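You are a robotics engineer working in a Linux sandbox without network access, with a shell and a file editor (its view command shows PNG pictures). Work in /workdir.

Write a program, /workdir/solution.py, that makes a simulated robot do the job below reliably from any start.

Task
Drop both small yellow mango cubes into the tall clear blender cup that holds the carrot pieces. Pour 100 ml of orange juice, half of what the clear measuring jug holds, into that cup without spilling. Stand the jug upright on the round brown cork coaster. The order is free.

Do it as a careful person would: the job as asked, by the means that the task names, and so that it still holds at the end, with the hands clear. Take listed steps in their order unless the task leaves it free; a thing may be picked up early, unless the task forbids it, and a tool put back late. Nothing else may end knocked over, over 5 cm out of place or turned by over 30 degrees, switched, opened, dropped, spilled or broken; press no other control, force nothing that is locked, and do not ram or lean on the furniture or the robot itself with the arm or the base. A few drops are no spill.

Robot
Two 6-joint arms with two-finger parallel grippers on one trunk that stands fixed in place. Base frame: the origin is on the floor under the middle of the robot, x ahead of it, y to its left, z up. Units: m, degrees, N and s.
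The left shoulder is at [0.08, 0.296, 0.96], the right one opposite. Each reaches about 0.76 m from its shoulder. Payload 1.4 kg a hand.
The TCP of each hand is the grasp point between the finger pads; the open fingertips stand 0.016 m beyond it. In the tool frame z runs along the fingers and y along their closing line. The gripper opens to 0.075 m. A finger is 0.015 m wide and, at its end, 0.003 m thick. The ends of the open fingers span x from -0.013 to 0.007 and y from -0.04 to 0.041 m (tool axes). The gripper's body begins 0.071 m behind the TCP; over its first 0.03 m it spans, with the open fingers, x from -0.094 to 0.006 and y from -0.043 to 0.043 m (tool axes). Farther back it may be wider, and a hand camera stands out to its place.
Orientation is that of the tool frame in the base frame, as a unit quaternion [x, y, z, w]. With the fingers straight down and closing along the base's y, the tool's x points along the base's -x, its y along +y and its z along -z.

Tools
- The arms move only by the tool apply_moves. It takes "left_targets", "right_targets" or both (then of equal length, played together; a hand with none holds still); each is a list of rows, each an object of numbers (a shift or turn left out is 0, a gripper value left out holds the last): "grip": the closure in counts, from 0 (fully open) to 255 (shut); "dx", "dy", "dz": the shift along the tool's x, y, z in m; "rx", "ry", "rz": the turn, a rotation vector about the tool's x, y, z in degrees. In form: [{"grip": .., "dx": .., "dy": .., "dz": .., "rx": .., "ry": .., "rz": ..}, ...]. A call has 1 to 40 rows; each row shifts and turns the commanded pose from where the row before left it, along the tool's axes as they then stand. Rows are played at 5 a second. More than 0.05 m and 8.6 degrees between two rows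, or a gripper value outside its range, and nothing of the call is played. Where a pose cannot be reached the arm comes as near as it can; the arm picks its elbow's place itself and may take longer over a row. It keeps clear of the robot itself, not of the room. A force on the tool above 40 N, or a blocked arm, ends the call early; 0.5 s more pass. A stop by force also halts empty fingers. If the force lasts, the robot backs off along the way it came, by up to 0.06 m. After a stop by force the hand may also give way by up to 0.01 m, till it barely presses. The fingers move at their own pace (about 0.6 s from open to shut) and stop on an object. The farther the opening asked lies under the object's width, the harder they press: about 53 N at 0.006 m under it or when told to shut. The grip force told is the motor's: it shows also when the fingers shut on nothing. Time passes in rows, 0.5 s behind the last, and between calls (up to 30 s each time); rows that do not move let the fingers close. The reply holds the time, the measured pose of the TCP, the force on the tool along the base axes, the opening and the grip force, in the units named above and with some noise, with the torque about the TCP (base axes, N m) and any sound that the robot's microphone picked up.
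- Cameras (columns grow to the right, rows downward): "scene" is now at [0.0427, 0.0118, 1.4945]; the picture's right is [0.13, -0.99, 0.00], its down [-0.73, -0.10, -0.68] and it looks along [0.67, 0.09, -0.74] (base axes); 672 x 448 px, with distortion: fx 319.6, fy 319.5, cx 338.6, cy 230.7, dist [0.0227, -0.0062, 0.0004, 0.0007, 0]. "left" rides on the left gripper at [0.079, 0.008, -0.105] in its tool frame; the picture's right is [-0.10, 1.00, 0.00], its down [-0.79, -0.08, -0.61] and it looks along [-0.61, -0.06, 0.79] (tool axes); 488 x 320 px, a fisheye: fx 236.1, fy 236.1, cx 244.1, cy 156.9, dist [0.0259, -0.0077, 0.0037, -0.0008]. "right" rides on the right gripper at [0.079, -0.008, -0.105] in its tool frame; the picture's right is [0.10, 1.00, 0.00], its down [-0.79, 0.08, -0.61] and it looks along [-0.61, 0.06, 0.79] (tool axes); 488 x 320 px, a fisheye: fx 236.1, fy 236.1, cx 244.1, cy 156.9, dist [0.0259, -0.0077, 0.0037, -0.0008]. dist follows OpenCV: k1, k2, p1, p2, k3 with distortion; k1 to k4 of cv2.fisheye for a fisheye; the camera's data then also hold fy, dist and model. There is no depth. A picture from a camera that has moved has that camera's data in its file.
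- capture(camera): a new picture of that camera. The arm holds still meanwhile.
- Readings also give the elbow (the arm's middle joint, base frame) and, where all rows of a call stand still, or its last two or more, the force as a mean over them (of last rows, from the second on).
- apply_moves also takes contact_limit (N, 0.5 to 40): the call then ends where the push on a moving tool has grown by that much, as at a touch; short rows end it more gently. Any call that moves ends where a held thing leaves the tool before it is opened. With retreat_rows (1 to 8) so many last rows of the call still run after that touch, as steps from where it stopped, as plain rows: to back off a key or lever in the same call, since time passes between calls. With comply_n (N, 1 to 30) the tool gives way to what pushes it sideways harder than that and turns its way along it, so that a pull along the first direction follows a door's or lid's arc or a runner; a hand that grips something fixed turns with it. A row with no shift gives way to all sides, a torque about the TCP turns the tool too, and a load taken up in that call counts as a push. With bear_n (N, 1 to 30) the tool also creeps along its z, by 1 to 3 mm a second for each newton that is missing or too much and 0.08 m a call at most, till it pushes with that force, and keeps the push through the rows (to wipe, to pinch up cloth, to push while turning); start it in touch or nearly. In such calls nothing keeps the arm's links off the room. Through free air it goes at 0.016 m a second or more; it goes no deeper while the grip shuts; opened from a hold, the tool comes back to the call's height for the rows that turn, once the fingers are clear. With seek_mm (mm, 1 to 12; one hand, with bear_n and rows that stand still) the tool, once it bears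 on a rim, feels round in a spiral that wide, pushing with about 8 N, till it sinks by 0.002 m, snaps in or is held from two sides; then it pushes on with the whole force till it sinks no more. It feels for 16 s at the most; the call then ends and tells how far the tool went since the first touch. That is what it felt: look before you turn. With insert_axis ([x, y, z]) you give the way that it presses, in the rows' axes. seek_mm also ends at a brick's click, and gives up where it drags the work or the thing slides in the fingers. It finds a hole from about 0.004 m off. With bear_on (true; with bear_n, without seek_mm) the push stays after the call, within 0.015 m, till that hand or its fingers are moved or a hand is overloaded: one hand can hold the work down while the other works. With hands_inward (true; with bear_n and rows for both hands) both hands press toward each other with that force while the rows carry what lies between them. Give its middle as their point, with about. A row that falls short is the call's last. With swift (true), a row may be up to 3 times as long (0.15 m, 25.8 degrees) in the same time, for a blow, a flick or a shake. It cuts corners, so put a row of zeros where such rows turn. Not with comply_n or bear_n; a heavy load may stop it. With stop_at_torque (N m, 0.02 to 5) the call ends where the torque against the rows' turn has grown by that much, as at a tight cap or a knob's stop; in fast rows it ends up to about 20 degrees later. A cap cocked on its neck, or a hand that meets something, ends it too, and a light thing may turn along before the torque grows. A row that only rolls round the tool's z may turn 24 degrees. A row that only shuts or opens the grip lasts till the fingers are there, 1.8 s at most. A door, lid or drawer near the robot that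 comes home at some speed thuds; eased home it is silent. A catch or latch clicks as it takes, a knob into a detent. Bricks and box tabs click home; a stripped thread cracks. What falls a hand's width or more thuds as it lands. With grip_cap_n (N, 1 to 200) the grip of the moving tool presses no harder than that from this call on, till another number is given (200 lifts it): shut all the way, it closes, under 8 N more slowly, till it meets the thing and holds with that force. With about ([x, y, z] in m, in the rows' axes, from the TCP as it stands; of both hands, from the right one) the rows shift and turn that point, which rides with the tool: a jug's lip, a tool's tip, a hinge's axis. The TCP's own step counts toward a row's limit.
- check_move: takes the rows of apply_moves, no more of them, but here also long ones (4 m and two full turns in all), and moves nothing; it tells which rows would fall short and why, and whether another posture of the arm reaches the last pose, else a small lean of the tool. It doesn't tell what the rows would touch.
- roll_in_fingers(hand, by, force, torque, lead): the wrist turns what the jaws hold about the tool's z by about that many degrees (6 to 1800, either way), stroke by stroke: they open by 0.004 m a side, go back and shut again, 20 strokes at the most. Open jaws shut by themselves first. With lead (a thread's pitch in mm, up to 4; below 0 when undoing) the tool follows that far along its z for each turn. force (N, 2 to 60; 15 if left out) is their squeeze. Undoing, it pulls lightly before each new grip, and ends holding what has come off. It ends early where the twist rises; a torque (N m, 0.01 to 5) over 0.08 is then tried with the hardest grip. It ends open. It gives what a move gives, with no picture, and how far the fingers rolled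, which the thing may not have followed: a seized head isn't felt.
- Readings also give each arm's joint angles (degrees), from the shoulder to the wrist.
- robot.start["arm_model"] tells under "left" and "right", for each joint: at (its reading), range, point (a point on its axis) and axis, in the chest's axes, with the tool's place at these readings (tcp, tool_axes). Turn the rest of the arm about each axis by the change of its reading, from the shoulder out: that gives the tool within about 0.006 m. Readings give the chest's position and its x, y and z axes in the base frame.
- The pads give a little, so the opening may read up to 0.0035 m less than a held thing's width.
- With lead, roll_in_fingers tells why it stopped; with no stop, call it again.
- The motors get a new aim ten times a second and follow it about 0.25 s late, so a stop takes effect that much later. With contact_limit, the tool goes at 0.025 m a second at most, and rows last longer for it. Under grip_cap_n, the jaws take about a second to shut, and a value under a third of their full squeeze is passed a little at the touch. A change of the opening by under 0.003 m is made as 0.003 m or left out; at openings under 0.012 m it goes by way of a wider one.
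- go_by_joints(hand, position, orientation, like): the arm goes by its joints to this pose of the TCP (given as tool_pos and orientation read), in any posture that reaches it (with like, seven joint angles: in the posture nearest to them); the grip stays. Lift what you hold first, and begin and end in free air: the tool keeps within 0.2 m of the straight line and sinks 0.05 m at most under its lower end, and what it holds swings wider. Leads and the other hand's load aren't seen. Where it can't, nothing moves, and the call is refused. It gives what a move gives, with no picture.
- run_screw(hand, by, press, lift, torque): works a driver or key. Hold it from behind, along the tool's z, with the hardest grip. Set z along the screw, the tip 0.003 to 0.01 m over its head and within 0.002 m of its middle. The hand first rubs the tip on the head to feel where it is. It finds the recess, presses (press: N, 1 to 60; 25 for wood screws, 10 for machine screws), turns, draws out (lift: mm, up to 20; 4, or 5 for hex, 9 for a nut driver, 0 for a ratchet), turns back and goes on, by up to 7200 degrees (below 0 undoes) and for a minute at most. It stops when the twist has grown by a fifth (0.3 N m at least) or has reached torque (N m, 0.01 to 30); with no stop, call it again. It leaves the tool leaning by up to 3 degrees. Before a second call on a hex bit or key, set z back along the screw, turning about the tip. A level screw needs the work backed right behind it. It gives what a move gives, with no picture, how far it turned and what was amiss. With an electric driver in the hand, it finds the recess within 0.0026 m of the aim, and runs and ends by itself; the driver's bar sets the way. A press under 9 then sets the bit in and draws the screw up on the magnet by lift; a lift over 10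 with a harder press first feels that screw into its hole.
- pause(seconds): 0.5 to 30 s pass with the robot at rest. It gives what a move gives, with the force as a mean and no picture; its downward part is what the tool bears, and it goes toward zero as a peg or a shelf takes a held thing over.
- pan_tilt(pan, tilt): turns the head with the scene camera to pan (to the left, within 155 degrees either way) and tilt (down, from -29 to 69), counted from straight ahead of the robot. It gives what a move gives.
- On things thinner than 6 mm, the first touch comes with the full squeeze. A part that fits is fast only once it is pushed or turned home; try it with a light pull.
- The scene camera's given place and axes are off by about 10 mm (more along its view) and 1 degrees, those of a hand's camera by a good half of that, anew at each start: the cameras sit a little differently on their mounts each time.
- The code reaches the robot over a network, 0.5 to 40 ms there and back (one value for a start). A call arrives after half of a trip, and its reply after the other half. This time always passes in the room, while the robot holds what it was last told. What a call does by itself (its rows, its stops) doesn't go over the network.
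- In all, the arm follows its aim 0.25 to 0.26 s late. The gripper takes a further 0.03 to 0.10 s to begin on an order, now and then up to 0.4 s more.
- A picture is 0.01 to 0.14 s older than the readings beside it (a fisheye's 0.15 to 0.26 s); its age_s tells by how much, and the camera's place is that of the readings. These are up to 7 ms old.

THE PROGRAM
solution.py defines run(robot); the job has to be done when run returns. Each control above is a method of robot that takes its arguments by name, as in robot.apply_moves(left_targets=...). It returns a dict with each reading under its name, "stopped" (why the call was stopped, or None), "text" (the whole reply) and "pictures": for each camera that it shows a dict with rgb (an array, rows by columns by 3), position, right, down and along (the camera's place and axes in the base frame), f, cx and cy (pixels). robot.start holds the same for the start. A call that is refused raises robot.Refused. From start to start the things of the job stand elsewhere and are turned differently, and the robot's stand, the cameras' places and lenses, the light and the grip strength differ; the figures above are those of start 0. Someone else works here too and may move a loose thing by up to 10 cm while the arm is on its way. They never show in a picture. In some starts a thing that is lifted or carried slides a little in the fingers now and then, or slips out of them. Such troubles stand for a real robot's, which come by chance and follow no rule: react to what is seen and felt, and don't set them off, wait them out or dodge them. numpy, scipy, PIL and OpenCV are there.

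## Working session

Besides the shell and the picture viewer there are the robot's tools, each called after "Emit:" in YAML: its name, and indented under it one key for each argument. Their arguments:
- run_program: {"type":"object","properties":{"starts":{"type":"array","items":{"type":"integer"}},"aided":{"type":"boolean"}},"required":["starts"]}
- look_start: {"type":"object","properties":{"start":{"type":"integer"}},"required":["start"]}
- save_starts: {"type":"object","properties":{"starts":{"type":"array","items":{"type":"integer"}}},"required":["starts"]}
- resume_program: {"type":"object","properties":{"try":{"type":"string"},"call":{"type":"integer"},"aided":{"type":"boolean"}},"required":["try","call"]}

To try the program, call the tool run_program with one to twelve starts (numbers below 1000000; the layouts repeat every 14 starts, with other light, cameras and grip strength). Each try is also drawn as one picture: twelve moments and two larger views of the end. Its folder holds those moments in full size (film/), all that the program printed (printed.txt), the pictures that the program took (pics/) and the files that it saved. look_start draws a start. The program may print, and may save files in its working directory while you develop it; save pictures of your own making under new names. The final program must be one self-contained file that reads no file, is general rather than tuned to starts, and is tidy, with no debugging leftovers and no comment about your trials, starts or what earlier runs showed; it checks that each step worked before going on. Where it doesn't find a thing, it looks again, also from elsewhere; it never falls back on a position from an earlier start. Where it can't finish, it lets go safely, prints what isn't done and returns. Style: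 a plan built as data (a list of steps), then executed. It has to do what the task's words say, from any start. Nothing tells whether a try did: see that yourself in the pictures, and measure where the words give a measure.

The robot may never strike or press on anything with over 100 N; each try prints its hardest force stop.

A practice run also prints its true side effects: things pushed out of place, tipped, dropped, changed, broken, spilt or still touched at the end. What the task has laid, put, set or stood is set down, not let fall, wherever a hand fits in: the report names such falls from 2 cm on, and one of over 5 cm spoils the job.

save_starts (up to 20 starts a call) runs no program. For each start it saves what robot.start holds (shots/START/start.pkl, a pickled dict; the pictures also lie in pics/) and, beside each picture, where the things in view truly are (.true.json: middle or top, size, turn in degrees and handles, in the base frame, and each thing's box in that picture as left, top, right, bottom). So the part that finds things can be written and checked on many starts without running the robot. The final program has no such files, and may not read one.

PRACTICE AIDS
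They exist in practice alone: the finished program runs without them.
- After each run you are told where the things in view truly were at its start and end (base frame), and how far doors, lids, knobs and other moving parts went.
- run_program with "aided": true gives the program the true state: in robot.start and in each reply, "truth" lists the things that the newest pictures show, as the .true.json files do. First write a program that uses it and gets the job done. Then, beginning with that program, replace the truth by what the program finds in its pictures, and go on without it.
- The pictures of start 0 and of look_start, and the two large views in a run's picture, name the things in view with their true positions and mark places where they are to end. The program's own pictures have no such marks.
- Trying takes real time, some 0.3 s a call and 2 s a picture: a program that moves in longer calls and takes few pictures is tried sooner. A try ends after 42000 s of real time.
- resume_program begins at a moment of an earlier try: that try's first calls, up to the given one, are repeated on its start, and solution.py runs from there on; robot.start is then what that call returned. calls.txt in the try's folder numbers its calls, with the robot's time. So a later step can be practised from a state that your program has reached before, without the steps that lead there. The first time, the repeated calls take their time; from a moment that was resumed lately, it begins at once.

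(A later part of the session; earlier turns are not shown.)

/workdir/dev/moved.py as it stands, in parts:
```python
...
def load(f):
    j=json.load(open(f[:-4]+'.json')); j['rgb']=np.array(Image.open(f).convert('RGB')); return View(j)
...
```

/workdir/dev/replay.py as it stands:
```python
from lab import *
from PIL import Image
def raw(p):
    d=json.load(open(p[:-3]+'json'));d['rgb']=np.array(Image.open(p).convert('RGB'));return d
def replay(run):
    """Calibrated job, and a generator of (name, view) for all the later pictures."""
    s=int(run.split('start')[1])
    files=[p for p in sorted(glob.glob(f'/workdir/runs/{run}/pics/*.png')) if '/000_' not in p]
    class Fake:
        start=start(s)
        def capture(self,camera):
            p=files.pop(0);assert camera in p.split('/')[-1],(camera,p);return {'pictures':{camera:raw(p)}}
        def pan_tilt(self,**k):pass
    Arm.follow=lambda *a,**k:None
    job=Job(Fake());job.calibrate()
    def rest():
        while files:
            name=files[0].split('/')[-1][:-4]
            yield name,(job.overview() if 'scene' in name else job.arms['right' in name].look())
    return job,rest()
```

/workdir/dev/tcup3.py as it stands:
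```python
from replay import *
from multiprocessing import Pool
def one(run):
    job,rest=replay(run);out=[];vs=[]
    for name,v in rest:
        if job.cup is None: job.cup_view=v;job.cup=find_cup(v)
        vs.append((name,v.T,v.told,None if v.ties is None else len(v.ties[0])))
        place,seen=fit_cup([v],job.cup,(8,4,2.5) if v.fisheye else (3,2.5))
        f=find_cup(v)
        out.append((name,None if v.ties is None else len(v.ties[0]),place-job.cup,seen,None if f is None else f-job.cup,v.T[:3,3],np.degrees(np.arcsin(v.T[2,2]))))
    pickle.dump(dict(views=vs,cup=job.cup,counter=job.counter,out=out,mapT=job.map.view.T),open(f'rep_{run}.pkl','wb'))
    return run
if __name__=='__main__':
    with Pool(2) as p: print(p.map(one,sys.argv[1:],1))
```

Emit:
run_program:
  starts: [79,81,82,85,74,77]

```text
start 79: the program crashed; ended at 356 s after 227 calls; force stops 0; side effects: none; picture: runs/077_start79/film.png
truly, at the start (base frame, m): mango piece middle [0.623, -0.106, 0.933], turned -149.0 degrees; blender cup middle [0.53, -0.001, 0.995], turned -90.0 degrees; mango piece middle [0.63, -0.307, 0.932], turned 130.0 degrees; measuring jug middle [0.554, 0.173, 0.972], turned 39.0 degrees; coaster middle [0.407, -0.174, 0.903], turned -161.0 degrees; top island utensil unit drawer middle [0.552, 0.33, 0.78], slid to 0.0 (shut 0.0, open 0.475); carrot piece middle [0.521, 0.004, 0.938], turned -39.0 degrees; carrot piece middle [0.548, 0.01, 0.964], turned 22.0 degrees; carrot piece middle [0.523, -0.007, 0.961], turned -5.0 degrees; carrot piece middle [0.523, -0.014, 0.985], turned 64.0 degrees; carrot piece middle [0.522, -0.001, 0.915], turned 5.0 degrees; carrot piece middle [0.544, 0.003, 0.914], turned 5.0 degrees; carrot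 piece middle [0.542, -0.016, 0.941], turned 12.0 degrees; mango middle [0.729, 0.352, 0.926], turned -21.0 degrees
truly, at the end (base frame, m): mango piece middle [0.534, 0.026, 0.984], turned -126.0 degrees; blender cup middle [0.53, -0.001, 0.995], turned -90.0 degrees; measuring jug middle [0.42, -0.177, 0.978], turned -8.0 degrees; coaster middle [0.407, -0.174, 0.903], turned -161.0 degrees
truly, parts that move: top island utensil unit drawer slides from 0 (shut) to 475 (open) mm: 0 at the start, 0 to 0 on the way, 0 at the end; peeler swivel turns from -30 (shut) to 30 (open) degrees: 18.7 at the start, 18.7 to 18.7 on the way, 18.7 at the end
[9 s] stale cube by [50. 43.]
Trying to drop both mango cubes into the blender cup: the mango cube is not where it seemed to be.
[107 s] stale cup by [23. -4.]
Trying to drop both mango cubes into the blender cup: the blender cup has moved.
[145 s] stale jug by [ -5. -15.]
Trying to pour 100 ml of juice into the blender cup: the jug is no longer where it was.
[195 s] stale cup by [  3. -34.]
Trying to pour 100 ml of juice into the blender cup: the blender cup has moved.
Cubes dropped: 2. Juice poured, as seen in the jug: 99 ml.
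Traceback (most recent call last):
  File "solution.py", line 1714, in run
    raise SystemError('test only')
SystemError: test only

start 81: the program crashed; ended at 368 s after 234 calls; force stops 0; side effects: none; picture: runs/077_start81/film.png
truly, at the start (base frame, m): mango piece middle [0.594, -0.187, 0.933], turned 10.0 degrees; blender cup middle [0.53, -0.001, 0.995], turned -90.0 degrees; mango piece middle [0.657, -0.282, 0.932], turned -167.0 degrees; measuring jug middle [0.418, 0.196, 0.972], turned 142.0 degrees; coaster middle [0.499, -0.257, 0.903], turned 80.0 degrees; top island utensil unit drawer middle [0.552, 0.33, 0.78], slid to 0.0 (shut 0.0, open 0.475); carrot piece middle [0.521, 0.004, 0.938], turned -39.0 degrees; carrot piece middle [0.548, 0.01, 0.964], turned 22.0 degrees; carrot piece middle [0.523, -0.007, 0.961], turned -5.0 degrees; carrot piece middle [0.523, -0.014, 0.985], turned 64.0 degrees; carrot piece middle [0.522, -0.001, 0.915], turned 5.0 degrees; carrot piece middle [0.544, 0.003, 0.914], turned 5.0 degrees; carrot piece middle [0.542, -0.016, 0.941], turned 12.0 degrees; mango middle [0.729, 0.352, 0.926], turned -21.0 degrees
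truly, at the end (base frame, m): blender cup middle [0.53, -0.001, 0.995], turned -90.0 degrees; measuring jug middle [0.51, -0.241, 0.978], turned 69.0 degrees; coaster middle [0.499, -0.257, 0.903], turned 80.0 degrees
truly, parts that move: top island utensil unit drawer slides from 0 (shut) to 475 (open) mm: 0 at the start, 0 to 0 on the way, 0 at the end; peeler swivel turns from -30 (shut) to 30 (open) degrees: 18.7 at the start, 18.7 to 18.7 on the way, 18.7 at the end
[9 s] stale cube by [74. 46.]
Trying to drop both mango cubes into the blender cup: the mango cube is not where it seemed to be.
[106 s] stale cup by [-36. -79.]
Trying to drop both mango cubes into the blender cup: the blender cup has moved.
[144 s] stale jug by [ -5. -17.]
Trying to pour 100 ml of juice into the blender cup: the jug is no longer where it was.
[200 s] stale cup by [-52. -40.]
Trying to pour 100 ml of juice into the blender cup: the blender cup does not show where it was.
Cubes dropped: 2. Juice poured, as seen in the jug: 99 ml.
Traceback (most recent call last):
  File "solution.py", line 1714, in run
    raise SystemError('test only')
SystemError: test only

start 82: the program crashed; ended at 448 s after 286 calls; force stops 0; side effects: none; picture: runs/077_start82/film.png
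truly, at the start (base frame, m): mango piece middle [0.644, -0.175, 0.933], turned 59.0 degrees; blender cup middle [0.58, 0.049, 0.995], turned -90.0 degrees; mango piece middle [0.717, -0.244, 0.932], turned 142.0 degrees; measuring jug middle [0.618, 0.231, 0.972], turned 108.0 degrees; coaster middle [0.428, 0.021, 0.903], turned 15.0 degrees; top island utensil unit drawer middle [0.602, 0.38, 0.78], slid to 0.0 (shut 0.0, open 0.475); carrot piece middle [0.571, 0.054, 0.938], turned -39.0 degrees; carrot piece middle [0.572, 0.049, 0.915], turned 5.0 degrees; carrot piece middle [0.573, 0.043, 0.961], turned -5.0 degrees; carrot piece middle [0.594, 0.053, 0.914], turned 5.0 degrees; right island crockery cupboard door middle [0.404, -0.319, 0.511], turned to 0.0 degrees (shut 0.0, open 108.0); carrot piece middle [0.598, 0.06, 0.964], turned 22.0 degrees; carrot piece middle [0.573, 0.036, 0.985], turned 64.0 degrees; second island utensil unit drawer middle [0.602, 0.38, 0.636], slid to 0.0 (shut 0.0, open 0.475); carrot piece middle [0.592, 0.034, 0.941], turned 12.0 degrees
truly, at the end (base frame, m): blender cup middle [0.58, 0.049, 0.995], turned -90.0 degrees; mango piece middle [0.59, 0.072, 0.98], turned -96.0 degrees; measuring jug middle [0.425, 0.005, 0.978], turned -103.0 degrees; coaster middle [0.428, 0.021, 0.903], turned 15.0 degrees
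truly, parts that move: top island utensil unit drawer slides from 0 (shut) to 475 (open) mm: 0 at the start, 0 to 0 on the way, 0 at the end; right island crockery cupboard door turns from 0 (shut) to 108 (open) degrees: 0 at the start, 0 to 0 on the way, 0 at the end; second island utensil unit drawer slides from 0 (shut) to 475 (open) mm: 0 at the start, 0 to 0 on the way, 0 at the end
[10 s] stale cube by [-72.  59.]
Trying to drop both mango cubes into the blender cup: the fingers did not get the mango cube.
[145 s] stale cup by [-16.   8.]
[176 s] stale jug by [10. 92.]
Trying to pour 100 ml of juice into the blender cup: the jug is no longer where it was.
Trying to pour 100 ml of juice into the blender cup: stopped in row 7 (left hand): the held thing left the tool; the commanded pose is now the measured one.
[339 s] stale cup by [-10. -22.]
Cubes dropped: 2. Juice poured, as seen in the jug: 104 ml.
Traceback (most recent call last):
  File "solution.py", line 1714, in run
    raise SystemError('test only')
SystemError: test only

start 85: the program crashed; ended at 364 s after 238 calls; force stops 0; side effects: none; picture: runs/077_start85/film.png
truly, at the start (base frame, m): mango piece middle [0.606, -0.175, 0.933], turned 140.0 degrees; blender cup middle [0.53, -0.051, 0.995], turned -90.0 degrees; mango piece middle [0.655, -0.339, 0.932], turned 11.0 degrees; measuring jug middle [0.523, 0.139, 0.972], turned -130.0 degrees; coaster middle [0.412, -0.193, 0.903], turned 45.0 degrees; top island utensil unit drawer middle [0.552, 0.28, 0.78], slid to 0.0 (shut 0.0, open 0.475); carrot piece middle [0.521, -0.046, 0.938], turned -39.0 degrees; carrot piece middle [0.523, -0.057, 0.961], turned -5.0 degrees; carrot piece middle [0.548, -0.04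, 0.964], turned 22.0 degrees; carrot piece middle [0.523, -0.064, 0.985], turned 64.0 degrees; carrot piece middle [0.522, -0.051, 0.915], turned 5.0 degrees; carrot piece middle [0.542, -0.066, 0.941], turned 12.0 degrees; mango middle [0.729, 0.302, 0.926], turned -21.0 degrees
truly, at the end (base frame, m): blender cup middle [0.53, -0.051, 0.995], turned -90.0 degrees; measuring jug middle [0.4, -0.205, 0.978], turned -127.0 degrees; coaster middle [0.412, -0.193, 0.903], turned 45.0 degrees
truly, parts that move: top island utensil unit drawer slides from 0 (shut) to 475 (open) mm: 0 at the start, 0 to 0 on the way, 0 at the end
[9 s] stale cube by [-32.  60.]
Trying to drop both mango cubes into the blender cup: the mango cube is not where it seemed to be.
[106 s] stale cup by [25. 33.]
Trying to drop both mango cubes into the blender cup: the blender cup has moved.
[144 s] stale jug by [-12. -42.]
Trying to pour 100 ml of juice into the blender cup: the jug is no longer where it was.
[193 s] stale cup by [-50.  -2.]
Trying to pour 100 ml of juice into the blender cup: the blender cup has moved.
Cubes dropped: 2. Juice poured, as seen in the jug: 99 ml.
Traceback (most recent call last):
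  File "solution.py", line 1714, in run
    raise SystemError('test only')
SystemError: test only

start 74: the program crashed; ended at 408 s after 261 calls; force stops 0; side effects: none; picture: runs/077_start74/film.png
truly, at the start (base frame, m): mango piece middle [0.615, -0.049, 0.933], turned -33.0 degrees; blender cup middle [0.53, 0.099, 0.995], turned -90.0 degrees; mango piece middle [0.685, -0.208, 0.932], turned -95.0 degrees; measuring jug middle [0.587, 0.267, 0.972], turned 89.0 degrees; coaster middle [0.453, -0.196, 0.903], turned -85.0 degrees; carrot piece middle [0.521, 0.104, 0.938], turned -39.0 degrees; carrot piece middle [0.523, 0.086, 0.985], turned 64.0 degrees; carrot piece middle [0.523, 0.093, 0.961], turned -5.0 degrees; carrot piece middle [0.548, 0.11, 0.964], turned 22.0 degrees; carrot piece middle [0.522, 0.099, 0.915], turned 5.0 degrees; carrot piece middle [0.544, 0.103, 0.914], turned 5.0 degrees; carrot piece middle [0.542, 0.084, 0.941], turned 12.0 degrees; top island utensil unit drawer middle [0.552, 0.43, 0.78], slid to 0.0 (shut 0.0, open 0.475)
truly, at the end (base frame, m): blender cup middle [0.53, 0.099, 0.995], turned -90.0 degrees; measuring jug middle [0.455, -0.179, 0.978], turned 77.0 degrees; coaster middle [0.453, -0.196, 0.903], turned -85.0 degrees
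truly, parts that move: top island utensil unit drawer slides from 0 (shut) to 475 (open) mm: 0 at the start, 0 to 0 on the way, 0 at the end
[9 s] stale cube by [-16.  -4.]
Trying to drop both mango cubes into the blender cup: the mango cube is not where it seemed to be.
[106 s] stale cup by [-73.  46.]
Trying to drop both mango cubes into the blender cup: the blender cup has moved.
[146 s] stale jug by [-19.  -2.]
Trying to pour 100 ml of juice into the blender cup: the jug is no longer where it was.
[248 s] stale cup by [-70. -48.]
Trying to pour 100 ml of juice into the blender cup: the blender cup has moved.
Cubes dropped: 2. Juice poured, as seen in the jug: 104 ml.
Traceback (most recent call last):
  File "solution.py", line 1714, in run
    raise SystemError('test only')
SystemError: test only

start 77: the program crashed; ended at 370 s after 231 calls; force stops 0; side effects: none; picture: runs/077_start77/film.png
truly, at the start (base frame, m): mango piece middle [0.623, 0.08, 0.933], turned 131.0 degrees; blender cup middle [0.53, 0.199, 0.995], turned -90.0 degrees; mango piece middle [0.665, -0.081, 0.932], turned 164.0 degrees; measuring jug middle [0.574, 0.391, 0.972], turned -7.0 degrees; coaster middle [0.406, 0.144, 0.903], turned 118.0 degrees; carrot piece middle [0.523, 0.186, 0.985], turned 64.0 degrees; carrot piece middle [0.523, 0.193, 0.961], turned -5.0 degrees; carrot piece middle [0.521, 0.204, 0.938], turned -39.0 degrees; carrot piece middle [0.522, 0.199, 0.915], turned 5.0 degrees; carrot piece middle [0.548, 0.21, 0.964], turned 22.0 degrees; carrot piece middle [0.542, 0.184, 0.941], turned 12.0 degrees; carrot piece middle [0.544, 0.203, 0.914], turned 5.0 degrees; top island storage unit drawer middle [0.552, -0.57, 0.78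], slid to 0.0 (shut 0.0, open 0.475); top island utensil unit drawer middle [0.552, 0.53, 0.78], slid to 0.0 (shut 0.0, open 0.475)
truly, at the end (base frame, m): blender cup middle [0.53, 0.199, 0.995], turned -90.0 degrees; measuring jug middle [0.41, 0.127, 0.978], turned -84.0 degrees; coaster middle [0.406, 0.144, 0.903], turned 118.0 degrees; carrot piece middle [0.523, 0.186, 0.985], turned 64.0 degrees; carrot piece middle [0.521, 0.204, 0.938], turned -38.0 degrees; carrot piece middle [0.523, 0.193, 0.961], turned -5.0 degrees; carrot piece middle [0.548, 0.209, 0.964], turned 23.0 degrees
truly, parts that move: top island storage unit drawer slides from 0 (shut) to 475 (open) mm: 0 at the start, 0 to 0 on the way, 0 at the end; top island utensil unit drawer slides from 0 (shut) to 475 (open) mm: 0 at the start, 0 to 0 on the way, 0 at the end
[9 s] stale cube by [-16.  34.]
Trying to drop both mango cubes into the blender cup: the mango cube is not where it seemed to be.
[114 s] stale cup by [-38.   9.]
Trying to drop both mango cubes into the blender cup: the blender cup has moved.
[153 s] stale jug by [ 93. -34.]
Trying to pour 100 ml of juice into the blender cup: the jug is no longer where it was.
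[199 s] stale cup by [-17. -29.]
Trying to pour 100 ml of juice into the blender cup: the blender cup has moved.
Cubes dropped: 2. Juice poured, as seen in the jug: 102 ml.
Traceback (most recent call last):
  File "solution.py", line 1714, in run
    raise SystemError('test only')
SystemError: test only
```

```bash
cd /workdir/dev; cat parts/*.py > ../solution.py; rm rep_*.pkl; export OMP_NUM_THREADS=1 OPENBLAS_NUM_THREADS=1; python3 - <<'EOF'
import os
for s in (74,77):
    print(os.path.exists(f'/workdir/shots/{s}'))
EOF
sed -i "s/start=start(s)/start=start(s if os.path.exists(f'\/workdir\/shots\/{s}') else 1000+(s-1000)%14)/; s/^from PIL import Image/from PIL import Image\nimport os/" replay.py; cat > showcup.py <<'EOF'
import pickle,numpy as np,glob
r=lambda v:None if v is None else (v*1e3).round().astype(int).tolist()
for f in sorted(glob.glob('rep_*.pkl')):
    d=pickle.load(open(f,'rb'));print(f)
    o=d['out']
    for i,(name,ties,off,seen,found,eye,pitch) in enumerate(o):
        if eye[0]<.25 and eye[2]<1.3 and abs(eye[1])>.42 and 'scene' in o[i-1][0]:
            s=o[i-1]
            if s[3]<.3 or s[4] is None: print('  ',name,ties,r(off),'%.2f'%seen,r(found),'| head',r(s[2]),'%.2f'%s[3],r(s[4]))
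            else: print('.',end='')
EOF
echo
```

```text
False
False
```

Emit:
save_starts:
  starts: [74,77]

```text
shots/74: start.pkl, pics/000_scene.true.json, pics/000_right.true.json, pics/000_left.true.json
shots/77: start.pkl, pics/000_scene.true.json, pics/000_right.true.json, pics/000_left.true.json
```

```bash
cd /workdir/dev; export OMP_NUM_THREADS=1 OPENBLAS_NUM_THREADS=1; timeout 570 python3 tcup3.py 077_start{79,81,82,85,74,77}; python3 showcup.py
```

```text
multiprocessing.pool.RemoteTraceback: 
"""
Traceback (most recent call last):
  File "/workdir/dev/tcup3.py", line 11, in one
    pickle.dump(dict(views=vs,cup=job.cup,counter=job.counter,out=out,mapT=job.map.view.T),open(f'rep_{run}.pkl','wb'))
                                                  ^^^^^^^^^^^
AttributeError: 'Job' object has no attribute 'counter'. Did you mean: 'clutter'?
"""

The above exception was the direct cause of the following exception:

Traceback (most recent call last):
  File "/workdir/dev/tcup3.py", line 14, in <module>
    with Pool(2) as p: print(p.map(one,sys.argv[1:],1))
                             ~~~~~^^^^^^^^^^^^^^^^^^^^
AttributeError: 'Job' object has no attribute 'counter'
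```

```bash
cd /workdir/dev; sed -i 's/counter=job.counter/counter=job.inland>0/' tcup3.py; export OMP_NUM_THREADS=1 OPENBLAS_NUM_THREADS=1; timeout 570 python3 tcup3.py 077_start{79,81,82,85,74,77}; python3 showcup.py
```

```text
['077_start79', '077_start81', '077_start82', '077_start85', '077_start74', '077_start77']
rep_077_start74.pkl
.......   213_left 352 [-5, 2] 0.70 [-5, 2] | head [-2, 0] 0.33 None
   223_left 359 [-6, 2] 0.70 [-6, 2] | head [-2, 1] 0.34 None
   227_left 323 [5, -4] 0.61 [5, -4] | head [4, 7] 0.11 None
rep_077_start77.pkl
   054_right 437 [-3, -6] 0.95 [-3, -6] | head [-4, 2] 0.31 None
.......rep_077_start79.pkl
........rep_077_start81.pkl
...   122_left 335 [6, -8] 0.50 None | head [7, -3] 0.07 None
   139_left 337 [3, -6] 0.33 None | head [7, -3] 0.10 None
   150_left 322 [7, -11] 0.47 None | head [8, -3] 0.10 None
   154_left 338 [9, -10] 0.23 None | head [4, -2] 0.16 None
   190_left 331 [21, -25] 0.40 None | head [4, -3] 0.15 None
   200_left 336 [7, -8] 0.24 None | head [2, -3] 0.17 None
   204_left 331 [5, -11] 0.33 None | head [5, -4] 0.11 None
rep_077_start82.pkl
.......   257_right 347 [-3, 2] 0.38 None | head [-2, 1] 0.14 None
rep_077_start85.pkl
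........   197_right 412 [14, 15] 0.30 None | head [1, 1] 0.17 None
```

```bash
cd /workdir/dev; md5sum ../solution.py; cat parts/*.py | md5sum; cat verify.py; python3 verify.py '077_*'
```

```text
451643b4b3dbe2ae29aaf9e22b0b82c5  ../solution.py
451643b4b3dbe2ae29aaf9e22b0b82c5  -
from lab import *
from cuplev2 import height
from PIL import Image
import os
def load(f):
    p=json.load(open(f[:-4]+'.json'));p['rgb']=np.array(Image.open(f).convert('RGB'));v=View(p);v.raw=p;return v
def crop(v,X,w,h,size):
    c=v.pixels(X);im=cv2.getRectSubPix(v.raw['rgb'],(w,h),(float(c[0]),float(c[1])))
    return cv2.resize(np.ascontiguousarray(im[::-1,::-1]) if v.fisheye else im,size,interpolation=cv2.INTER_CUBIC)
rows=[]
for d in sorted(sum([glob.glob(f'/workdir/runs/{p}') for p in sys.argv[1:]],[])):
    run=os.path.basename(d);F=sorted(glob.glob(d+'/pics/*.png'))
    S=load([f for f in F if 'scene' in f and abs(json.load(open(f[:-4]+'.json'))['along'][1])<.05][-1]);S0=load([f for f in F if 'scene' in f][2]);cup=find_cup(S0)
    t,b=height(S,cup)
    print(run,'cup level %.1f mm -> about %.0f ml'%(t-b,103+2*(t-b-59)))
    H=[(f,np.array(json.load(open(f[:-4]+'.json'))['position'])) for f in F if 'scene' not in f]
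    W=[f for f,p in H if sum(norm(p-q)<.002 for _,q in H)>=7 and f>F[len(F)//2]]
    a,z=load(W[-9 if len(W)>9 else 2]),load(W[-1])
    ims=[crop(S,at(cup,.93)+[0,-.06,0],270,170,(445,280)),crop(S,at(cup,1.0),56,76,(206,280)),crop(a,at(cup,.985),84,104,(226,280))]
    im=np.hstack(ims);cv2.putText(im,run,(3,14),0,.5,(0,255,0));rows.append(im)
save(cv2.resize(tile(rows,2),None,fx=.85,fy=.85,interpolation=cv2.INTER_AREA),'z')
077_start74 cup level 58.2 mm -> about 101 ml
077_start77 cup level 50.2 mm -> about 85 ml
077_start79 cup level 57.5 mm -> about 100 ml
077_start81 cup level 56.7 mm -> about 98 ml
077_start82 cup level 55.3 mm -> about 96 ml
077_start85 cup level 57.0 mm -> about 99 ml
```

View /workdir/pics/z.png

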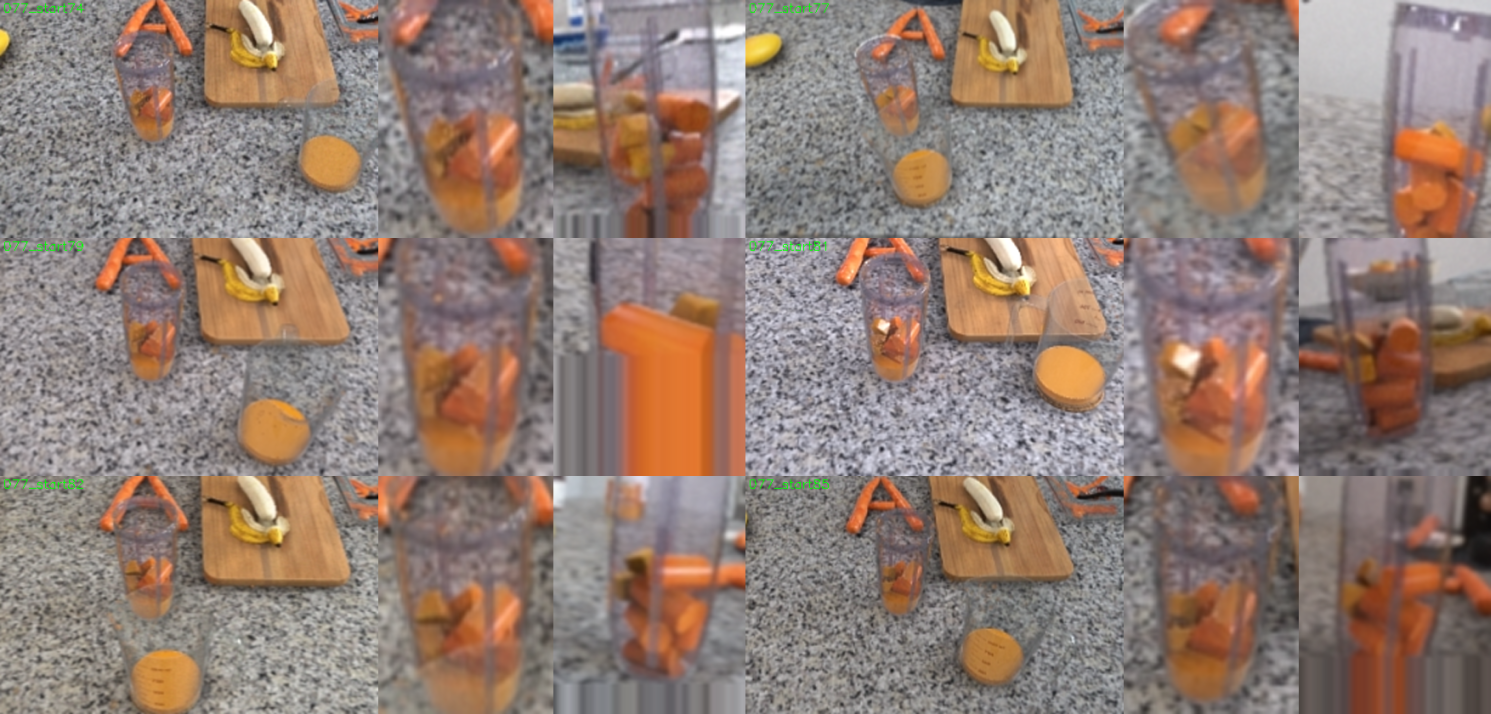

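```bash
cd /workdir/dev; cat parts/*.py | md5sum; md5sum ../solution.py; cp ../solution.py old/solution_final_g.py; wc -l ../solution.py; python3 lint.py 2>&1 | tail -5; python3 -c "
for s in [1234,20001,345678,4711,56789,77777,123456,98765,31416,271828,600613,8088,424242,909090]: print(s,s%14,end='; ')"; ls /workdir | head -30
```

```text
451643b4b3dbe2ae29aaf9e22b0b82c5  -
451643b4b3dbe2ae29aaf9e22b0b82c5  ../solution.py
1671 ../solution.py
unused set() long []
1234 2; 20001 9; 345678 4; 4711 7; 56789 5; 77777 7; 123456 4; 98765 9; 31416 0; 271828 4; 600613 13; 8088 10; 424242 0; 909090 0; __pycache__
dev
pics
runs
shots
solution.py
start0
```

```bash
python3 -c "
import random
random.seed(5)
out=[]
for k in range(14):
    while True:
        s=random.randrange(2000,999999)
        if s%14==k: out.append(s);break
print(out)"; cd /workdir; cat solution.py | sed -n 1,420p
```

```text
[603820, 15751, 712756, 5547, 506594, 740899, 270626, 487333, 786752, 993743, 359292, 642499, 382240, 98545]
"""Drop the mango cubes into the blender cup, pour in 100 ml of juice, stand the jug on the coaster.

The head camera's picture of the speckled counter serves as a map. Each hand picture is matched to
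it, which tells where that hand truly is. All places below are in the frame of that map.
"""
import heapq
import itertools
import re
from collections import namedtuple
from contextlib import suppress

import cv2
import numpy as np
from numpy.linalg import inv, norm
from scipy import ndimage
from scipy.optimize import brentq, least_squares
from scipy.spatial.transform import Rotation

UP = np.array([0., 0., 1.])
TABLE = .9
BOARD = TABLE + .021
COASTER_R, COASTER_H = .05, .006
CUP_R, CUP_H = .044, .19
JUG_H, JUG_FLOOR = .145, .0037
LIP = np.array([-.068, 0, JUG_H])       # the jug's frame: origin under its middle, x toward the handle
CUBE = .022
POUR_ML = 100


class Trouble(Exception):
    """A step did not work out."""


class Missing(Trouble):
    """A thing shows from no viewpoint."""


class Unclear(Trouble):
    """The jug is felt in the fingers, but the picture doesn't show how it sits there."""


# ---------------------------------------------------------------- geometry

def rot(v):
    return cv2.Rodrigues(np.asarray(v, float))[0]


def spin(axis, degrees):
    return rot(np.asarray(axis, float) * np.radians(degrees))


def toward(degrees):
    a = np.radians(degrees)
    return np.stack([np.cos(a), np.sin(a), 0 * a], -1)


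def bearing(v):
    return np.degrees(np.arctan2(v[1], v[0]))


def wrap(degrees):
    return (degrees + 180) % 360 - 180


def at(p, z):
    return np.array([p[0], p[1], z])


def pose(R, p):
    T = np.eye(4)
    T[:3, :3], T[:3, 3] = R, p
    return T


def aim(heading, pitch):
    """Tool axes with the fingers toward a heading, pitched below level, closing horizontally."""
    return spin(UP, heading) @ spin([0, 1, 0], pitch + 90)


def put(T, X):
    return np.asarray(X) @ T[:3, :3].T + T[:3, 3]


def shifted(T, d):
    return pose(T[:3, :3], T[:3, 3] + d)


def nudged(T, v):
    return pose(rot(v[3:]) @ T[:3, :3], T[:3, 3] + v[:3])


def gap(A, B):
    """The nudge that takes pose B to pose A."""
    return np.r_[A[:3, 3] - B[:3, 3], Rotation.from_matrix(A[:3, :3] @ B[:3, :3].T).as_rotvec()]


def line(A, B, step=.015, turn=5.):
    """Evenly spaced poses after A, up to B."""
    d = gap(B, A)
    n = int(max(norm(d[:3]) / step, np.degrees(norm(d[3:])) / turn)) + 1
    part = np.arange(1, n + 1)[:, None] / n * d
    out = np.tile(A, (n, 1, 1))
    out[:, :3, :3] = Rotation.from_rotvec(part[:, 3:]).as_matrix() @ A[:3, :3]
    out[:, :3, 3] += part[:, :3]
    return out


def ring(r, z, n=48):
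    return r * toward(np.arange(n) * 360 / n) + z * UP


def jug_r(z):
    """The jug's inner radius at a height over its foot."""
    return .0474 + .074 * z


class Kinematics:
    """One arm in closed form. Angles: swing, shoulder, elbow, wrist pitch, wrist yaw, roll."""

    def __init__(self, start, side):
        model, chest = start['arm_model'][side], np.array(start['chest position'])
        point, axis, now = np.array(model['point']) + chest, np.array(model['axis']), np.radians(model['at'])
        centre = point[5] + axis[5] * (axis[5] @ (point[6] - point[5]))
        self.base = at(point[0], point[1, 2])
        self.out = norm(point[1] - self.base)
        self.links = norm([point[3] - point[1], point[4] - point[3], centre - point[4]], axis=1)
        self.crook = np.arccos((point[4, 2] - point[3, 2]) / self.links[1]) - now[1] - now[3]
        self.wrist = np.array(model['tool_axes']) @ (centre - model['tcp'] - chest)
        limits = np.radians(model['range'])
        limits[0] = np.sort(limits[0] * axis[0, 2])
        limits[5] -= np.pi / 2
        self.low, self.high = limits[[0, 1, 3, 4, 5, 6]].T

    def solve(self, T, offset=np.zeros(6)):
        """Joint angles for tool poses, and the degrees left to the nearest limit if they read less by an offset."""
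        R, (upper, fore, link) = T[..., :3, :3], self.links
        W = T[..., :3, 3] + R @ self.wrist - self.base
        swing = np.arctan2(W[..., 1], W[..., 0])
        c, s = np.cos(swing)[..., None], np.sin(swing)[..., None]
        ahead, left = c * R[..., 0, :] + s * R[..., 1, :], c * R[..., 1, :] - s * R[..., 0, :]
        lean = np.arctan2(-R[..., 2, 2], ahead[..., 2]) + np.pi / 2
        r = np.hypot(W[..., 0], W[..., 1]) - self.out - link * np.sin(lean)
        z = W[..., 2] - link * np.cos(lean)
        bend = np.arccos(np.clip((r * r + z * z - upper ** 2 - fore ** 2) / (2 * upper * fore), -1, 1))
        shoulder = np.arctan2(r, z) - np.arctan2(fore * np.sin(bend), upper + fore * np.cos(bend))
        elbow = bend - self.crook
        q = np.stack([swing, shoulder, elbow, lean - shoulder - elbow, np.arcsin(np.clip(left[..., 2], -1, 1)),
                      np.arctan2(left[..., 0], left[..., 1])], -1)
        room = np.degrees(np.minimum(q - offset - self.low, self.high - q + offset).min(-1))
        return q, np.minimum(room, np.degrees(bend - max(offset[2], 0)) - 12)

    def tool(self, q):
        Z, lean = rot(UP * q[0]), np.array([q[1], q[1] + q[2] + self.crook, q[1] + q[2] + q[3]])
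        W = self.base + Z @ [self.out + self.links @ np.sin(lean), 0, self.links @ np.cos(lean)]
        R = Z @ rot([0, lean[2], 0]) @ rot([-q[4], 0, 0]) @ rot(UP * q[5])
        return pose(R, W - R @ self.wrist)

    def forearm(self, q):
        """Points from the elbow to the wrist."""
        a, b = q[..., 1, None], q[..., 1, None] + q[..., 2, None] + self.crook
        run = np.linspace(0, self.links[1], 4)
        r = self.out + self.links[0] * np.sin(a) + run * np.sin(b)
        z = self.links[0] * np.cos(a) + run * np.cos(b)
        return self.base + np.stack([r * np.cos(q[..., 0, None]), r * np.sin(q[..., 0, None]), z], -1)

    def jacobian(self, T):
        q = self.solve(T)[0]
        here = self.tool(q)
        return np.array([gap(self.tool(q + d), here) for d in 1e-4 * np.eye(6)]).T / 1e-4


# ---------------------------------------------------------------- pictures and the map

CELL = .002
GRID = np.stack(np.broadcast_arrays(np.arange(.24, 1.1, CELL)[:, None], np.arange(-.8, .9, CELL), TABLE), -1)


def blur(image, sigma):
    return cv2.GaussianBlur(image, (0, 0), sigma)


def sample(image, uv):
    uv = np.asarray(uv, np.float32)
    out = cv2.remap(image, uv.reshape(-1, uv.shape[-2], 2), None, cv2.INTER_LINEAR)
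    return out.reshape(uv.shape[:-1] + image.shape[2:])


def hit(T, rays, z=TABLE):
    d = rays @ T[:3, :3].T
    return T[:3, 3] + d * ((z - T[2, 3]) / np.minimum(d[:, 2], -1e-3))[:, None]


class View:
    """A picture with its lens, the camera pose that was told, and the pose T that was found."""

    def __init__(self, picture):
        self.rgb = np.asarray(picture['rgb'], np.float32)
        self.fisheye = picture.get('model') == 'fisheye'
        self.f = np.array([picture['f'], picture.get('fy', picture['f'])])
        self.c = np.array([picture['cx'], picture['cy']])
        self.dist = np.array(picture.get('dist', np.zeros(5)), float)
        axes = np.array([picture['right'], picture['down'], picture['along']]).T
        self.told = pose(Rotation.from_matrix(axes).as_matrix(), picture['position'])
        self.T = self.told.copy()
        self.ties = None
        soft = blur(self.rgb, 1.5)
        grey = np.ptp(soft, axis=2) / (soft.max(2) + 20) < .27
        dark = ndimage.binary_opening((soft.max(2) < 72) & grey, np.ones((9, 9)))
        self.hidden = ndimage.maximum_filter(dark, 7).astype(np.float32)        # by the robot's hands
        self.stone = ndimage.minimum_filter(grey & ~dark, 5).astype(np.float32)
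        cast = self.rgb[self.stone > 0].sum(0) + 1
        self.rgb = self.rgb * (cast.mean() / cast)
        r, g, b = np.moveaxis(blur(self.rgb, .6), 2, 0)
        light = (r + g + b) / 3 + 20
        self.warm = (r - b) / light                 # high on juice, cork, wood and fruit
        self.tint = ((r + b) / 2 - g) / light       # purple and red are above 0, green and yellow below

    def pixels(self, X, T=None):
        T, d = self.T if T is None else T, self.dist
        x, y, z = np.moveaxis((np.asarray(X) - T[:3, 3]) @ T[:3, :3], -1, 0)
        if self.fisheye:
            r = np.hypot(x, y) + 1e-9
            a = np.minimum(np.arctan2(r, z), 1.5)
            k = a * np.polyval([*d[::-1], 1], a * a) / r
            return np.stack([x * k, y * k], -1) * self.f + self.c
        z = np.maximum(z, .5 * np.hypot(x, y) + 1e-9)
        x, y = x / z, y / z
        b = x * x + y * y
        k = np.polyval([d[4], d[1], d[0], 1], b) + 2 * (d[2] * y + d[3] * x)
        return np.stack([x * k + d[3] * b, y * k + d[2] * b], -1) * self.f + self.c

    def rays(self, uv):
        K = np.array([[self.f[0], 0, self.c[0]], [0, self.f[1], self.c[1]], [0, 0, 1]])
        flat = (cv2.fisheye if self.fisheye else cv2).undistortPoints(
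            np.asarray(uv, float).reshape(-1, 1, 2), K, self.dist).reshape(-1, 2)
        d = np.c_[flat, np.ones(len(flat))]
        return d / norm(d, axis=1)[:, None]

    def plan(self, image, z=TABLE):
        """An image of this view as seen from above, for things at height z."""
        return sample(image, self.pixels(GRID + (z - TABLE) * UP))

    def grain(self):
        """The counter's speckles as seen from above, and where they show."""
        uv, d = self.pixels(GRID), GRID - self.T[:3, 3]
        sharp = (d * d).sum(-1) < -.009 * d[..., 2] * self.f[0]
        seen = ((sample(self.stone, uv) > .9) & sharp).astype(np.float32)
        g = sample(self.rgb.mean(2), uv) * seen
        g = (blur(g, 1.1) / (blur(seen, 1.1) + 1e-4) - blur(g, 4) / (blur(seen, 4) + 1e-4)) * seen
        return g / np.sqrt(blur(g * g, 8) + 4), seen


def peak_offset(before, top, after):
    return .5 * (after - before) / np.maximum(2 * top - before - after, 1e-9)


def match_grain(ours, theirs, reach, least, half=12):
    """Pairs of counter points at which two plans show the same speckles."""
    size = 2 * half + 1
    cells = np.argwhere(cv2.blur(ours[1] * theirs[1], (size, size))[::6, ::6] > .8) * 6
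    A, B, pairs = np.pad(ours[0], half), np.pad(theirs[0], reach + half), []
    for i, j in cells[::len(cells) // 500 + 1]:
        patch, area = A[i:i + size, j:j + size], B[i:i + size + 2 * reach, j:j + size + 2 * reach]
        score = cv2.matchTemplate(area, patch, cv2.TM_CCORR)
        _, top, _, (x, y) = cv2.minMaxLoc(score)
        if top > least * norm(patch) * norm(area[y:y + size, x:x + size]) and 0 < min(x, y) and max(x, y) < 2 * reach:
            move = [y + peak_offset(*score[y - 1:y + 2, x]) - reach, x + peak_offset(*score[y, x - 1:x + 2]) - reach, 0]
            pairs.append([GRID[i, j], GRID[i, j] + CELL * np.array(move)])
    return np.array(pairs).reshape(-1, 2, 3)


class Map:
    """The counter as one picture shows it."""

    def __init__(self, view):
        self.view, self.grain = view, view.grain()

    def locate(self, view):
        """Correct a view's pose by its speckles; False, with the pose left as it was, if too few agree."""
        guess = view.T
        side = np.cross(UP, guess[:3, 2])
        for rise, nod in (0, 0), (0, .05), (0, -.05), (-.012, 0), (.012, 0), (0, .1), (0, -.1):
            view.T = nudged(guess, np.r_[rise * UP, nod * side / norm(side)])
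            if all(self._refine(view, guess, reach) for reach in (20, 8, 3, 2)):
                return True
        view.T, view.ties = guess, None
        return False

    def _refine(self, view, guess, reach):
        pairs = match_grain(view.grain(), self.grain, reach, .45 if reach > 3 else .55)
        if len(pairs) >= 12 and reach > 3:
            pairs = pairs[cv2.findHomography(pairs[:, 0, :2], pairs[:, 1, :2], cv2.RANSAC, .003)[1].ravel() > 0]
        if len(pairs) < 12:
            return False
        rays, spread = view.rays(view.pixels(pairs[:, 0])), np.repeat([.0075, .035], 3)

        def misfit(x):
            d = put(inv(nudged(guess, x)), pairs[:, 1])
            far = norm(d, axis=1)[:, None]
            return np.r_[((d - rays * far) / (.0004 + .001 * far)).ravel(), x / spread]

        fit = least_squares(misfit, gap(view.T, guess), loss='cauchy', f_scale=2, x_scale=spread)
        good = norm(fit.fun[:-6].reshape(-1, 3), axis=1) < 2.5
        view.T = nudged(guess, fit.x)
        view.ties = rays[good], self.view.rays(self.view.pixels(pairs[:, 1]))[good]
        return reach > 3 or good.sum() > max(40, .6 * len(good))

    def level(self, views):
        """Correct the map's own camera pose, so that all views agree on one flat counter."""
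        views = [v for v in views if v.ties]
        noise = [.001 + .0004 / norm(hit(self.view.T, v.ties[1]) - v.T[:3, 3], axis=1)[:, None] for v in views]

        def misfit(x):
            eye, out = nudged(self.view.told, x[:6]), [x[:6] / np.repeat([.008, .012], 3)]
            for v, y, sigma in zip(views, x[6:].reshape(-1, 6), noise):
                d = put(inv(nudged(v.told, y)), hit(eye, v.ties[1]))
                out += [((d / norm(d, axis=1)[:, None] - v.ties[0]) / sigma).ravel(), y / np.repeat([.008, .05], 3)]
            return np.concatenate(out)

        fit = least_squares(misfit, np.concatenate([gap(v.T, v.told) for v in [self.view] + views]))
        for v, y in zip([self.view] + views, fit.x.reshape(-1, 6)):
            v.T = nudged(v.told, y)
        self.grain = self.view.grain()

    def inland(self, views):
        """How far each point lies inside the counter: the part that these views share, from its front edge on."""
        flat = np.concatenate([hit(self.view.T, view.ties[1]) for view in views])
        hull = cv2.convexHull(np.stack(cell(flat)[::-1], -1).astype(np.int32))
        counter = cv2.fillConvexPoly(np.zeros(GRID.shape[:2], np.uint8), hull, 1)
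        light = self.view.plan(self.view.rgb.mean(2))[GRID[:, 0, 0] < .64][:, np.abs(GRID[0, :, 1]) < .4]
        rough = np.median(np.abs(blur(light, .8) - blur(light, 3)), axis=1)
        speckled = ndimage.minimum_filter1d(rough, 15) > .6 * np.median(rough)     # less the slab's front face
        counter[:speckled.argmax()] = 0
        return CELL * ndimage.distance_transform_edt(np.pad(counter, 1))[1:-1, 1:-1]


def find_mount(views, told, opening):
    """A hand camera's pose in the tool frame, from the outline of the open fingers."""
    points, outward = [], []
    for side in 1, -1:
        y = side * opening / 2
        points += [np.linspace([.0065, y + side * .0075, -.005], [.0065, y + side * .0225, -.047], 20),
                   np.linspace([-.001, y, .0095], [-.028, y, -.0185], 20)]
        outward += [[0, side, 0]] * 20 + [[0, -side, 0]] * 20
    points, outward, shift = np.concatenate(points), np.array(outward), np.zeros(3)
    light = np.mean([np.log(np.clip(v.rgb.max(2), 30, 130)) for v in views], 0)
    for step, n in (.002, 9), (.001, 3), (.0003, 4):
        grid = np.mgrid[-n:n + 1, -n:n + 1, -n:n + 1].reshape(3, -1).T * [step, step, 2 * step]
        tries, image = shift + grid @ told[:3, :3].T, blur(light, max(.6, step * 1000))
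        outside, inside = (sample(image, views[0].pixels(points + k * outward - tries[:, None], told))
                           for k in (max(step, .0006), -max(step, .0006)))
        shift = tries[(outside - inside).mean(1).argmax()]
    return shifted(told, shift)


def find_edges(view, image, uv, reach, least, n=80):
    """Where an image falls off near the outline of these pixels: the points and their outward normals."""
    hull = cv2.convexHull(uv.astype(np.float32))[:, 0].astype(float)
    side = np.roll(hull, -1, 0) - hull
    run = np.r_[0, np.cumsum(norm(side, axis=1))]
    along = (np.arange(n) + .5) * run[-1] / n
    i = np.searchsorted(run, along) - 1
    tangent = side[i] / norm(side[i], axis=1)[:, None]
    point, normal = hull[i] + tangent * (along - run[i])[:, None], tangent[:, ::-1] * [1, -1]
    out = np.arange(-reach - 1, reach + 1.01, .5)
    profile = np.mean([sample(image, (point + k * tangent)[:, None] + normal[:, None] * out[:, None])
                       for k in (-1, 0, 1)], 0)
    fall = -2 * ndimage.gaussian_filter1d(profile, 2, axis=1, order=1, mode='nearest')
    k = fall[:, 2:-2].argmax(1) + 2
    before, top, after = (fall[np.arange(n), k + j] for j in (-1, 0, 1))
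    edge = point + normal * (out[k] + .5 * peak_offset(before, top, after))[:, None]
    ok = (top > least) & (top >= before) & (top >= after)
    ok &= (edge > 3).all(1) & (edge < np.array(image.shape[::-1]) - 4).all(1)
    ok &= sample(view.hidden, edge) == 0
    return edge[ok], normal[ok]


def fit_outline(sights, shape, guess, spread, reaches=(8, 4, 2.5), least=.03):
    """Fit a convex shape to its outline in (view, image) pairs: its parameters, and the share of outline seen."""
    guess, spread = np.array(guess, float), np.array(spread, float)

    def pixels_off(y):
        X = shape(y)
        return np.concatenate([(view.pixels(X) @ n.T).max(0) - (e * n).sum(1) for view, e, n in edges])

    def misfit(y):
        off = 5 * pixels_off(y) / reach
        return np.r_[np.sign(off) * np.sqrt(np.log1p(off ** 2)) * reach / 5, .7 * (y - guess) / spread]

    x = guess
    for reach in reaches:
        edges = [(view, *find_edges(view, image, view.pixels(shape(x)), reach, least)) for view, image in sights]
        x = least_squares(misfit, x, x_scale=spread).x
    return x, (np.abs(pixels_off(x)) < 1).sum() / 80 / len(sights)


# ---------------------------------------------------------------- finding things

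CUP_SHAPE = [(.001, .026), (.025, .0327), (.06, .0388), (.165, .0408), (.1914, .04)]    # tinted part: height, radius
CUP_POINTS = np.concatenate([ring(r, z) for z, r in CUP_SHAPE])
SCALE = [(z, np.arange(-111, -100, 2.5)) for z in (.0525, .081, .1085)]        # the jug's red marks: height, azimuths
SCALE += [(z, np.r_[-111:-94:2.5, -91.5:end]) for z, end in ((.037, -77), (.067, -77), (.095, -77), (.1215, -68))]
MARKS = np.concatenate([(jug_r(z) + .002) * toward(azimuths) + z * UP for z, azimuths in SCALE])
RIM = (jug_r(JUG_H) + .001) * toward(np.arange(-156, 157, 3.)) + JUG_H * UP
HELD = np.array([.001, .0015, .006, .09, .03, .03, .06])        # spreads for find_rim
STANDING = np.array([.004, .002, .001, .003, .003, .003, .04])
BLOCK = np.array([[side * x, y, z] for side in (1, -1)      # a mango piece: two sides slope up to a ridge along y
                  for x, y, z in ((9.8, 9.1, -8.7), (9.8, -9.1, -8.7), (3, 7, 6.3), (3, -7.3, 10))]) / 1000
ROUNDING = .0015                                            # how far its rounded edges stand out from those corners
IN_REACH = (GRID[..., 0] < .86) & (np.abs(GRID[..., 1]) < .7)


def summits(score, count, apart):
    """The highest separate peaks of a plan image, as counter points."""
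    score, found = score * IN_REACH, []
    while len(found) < count and score.max() > 0:
        found.append(GRID.reshape(-1, 3)[score.argmax()])
        score = score * (norm(GRID - found[-1], axis=-1) > apart)
    return found
```

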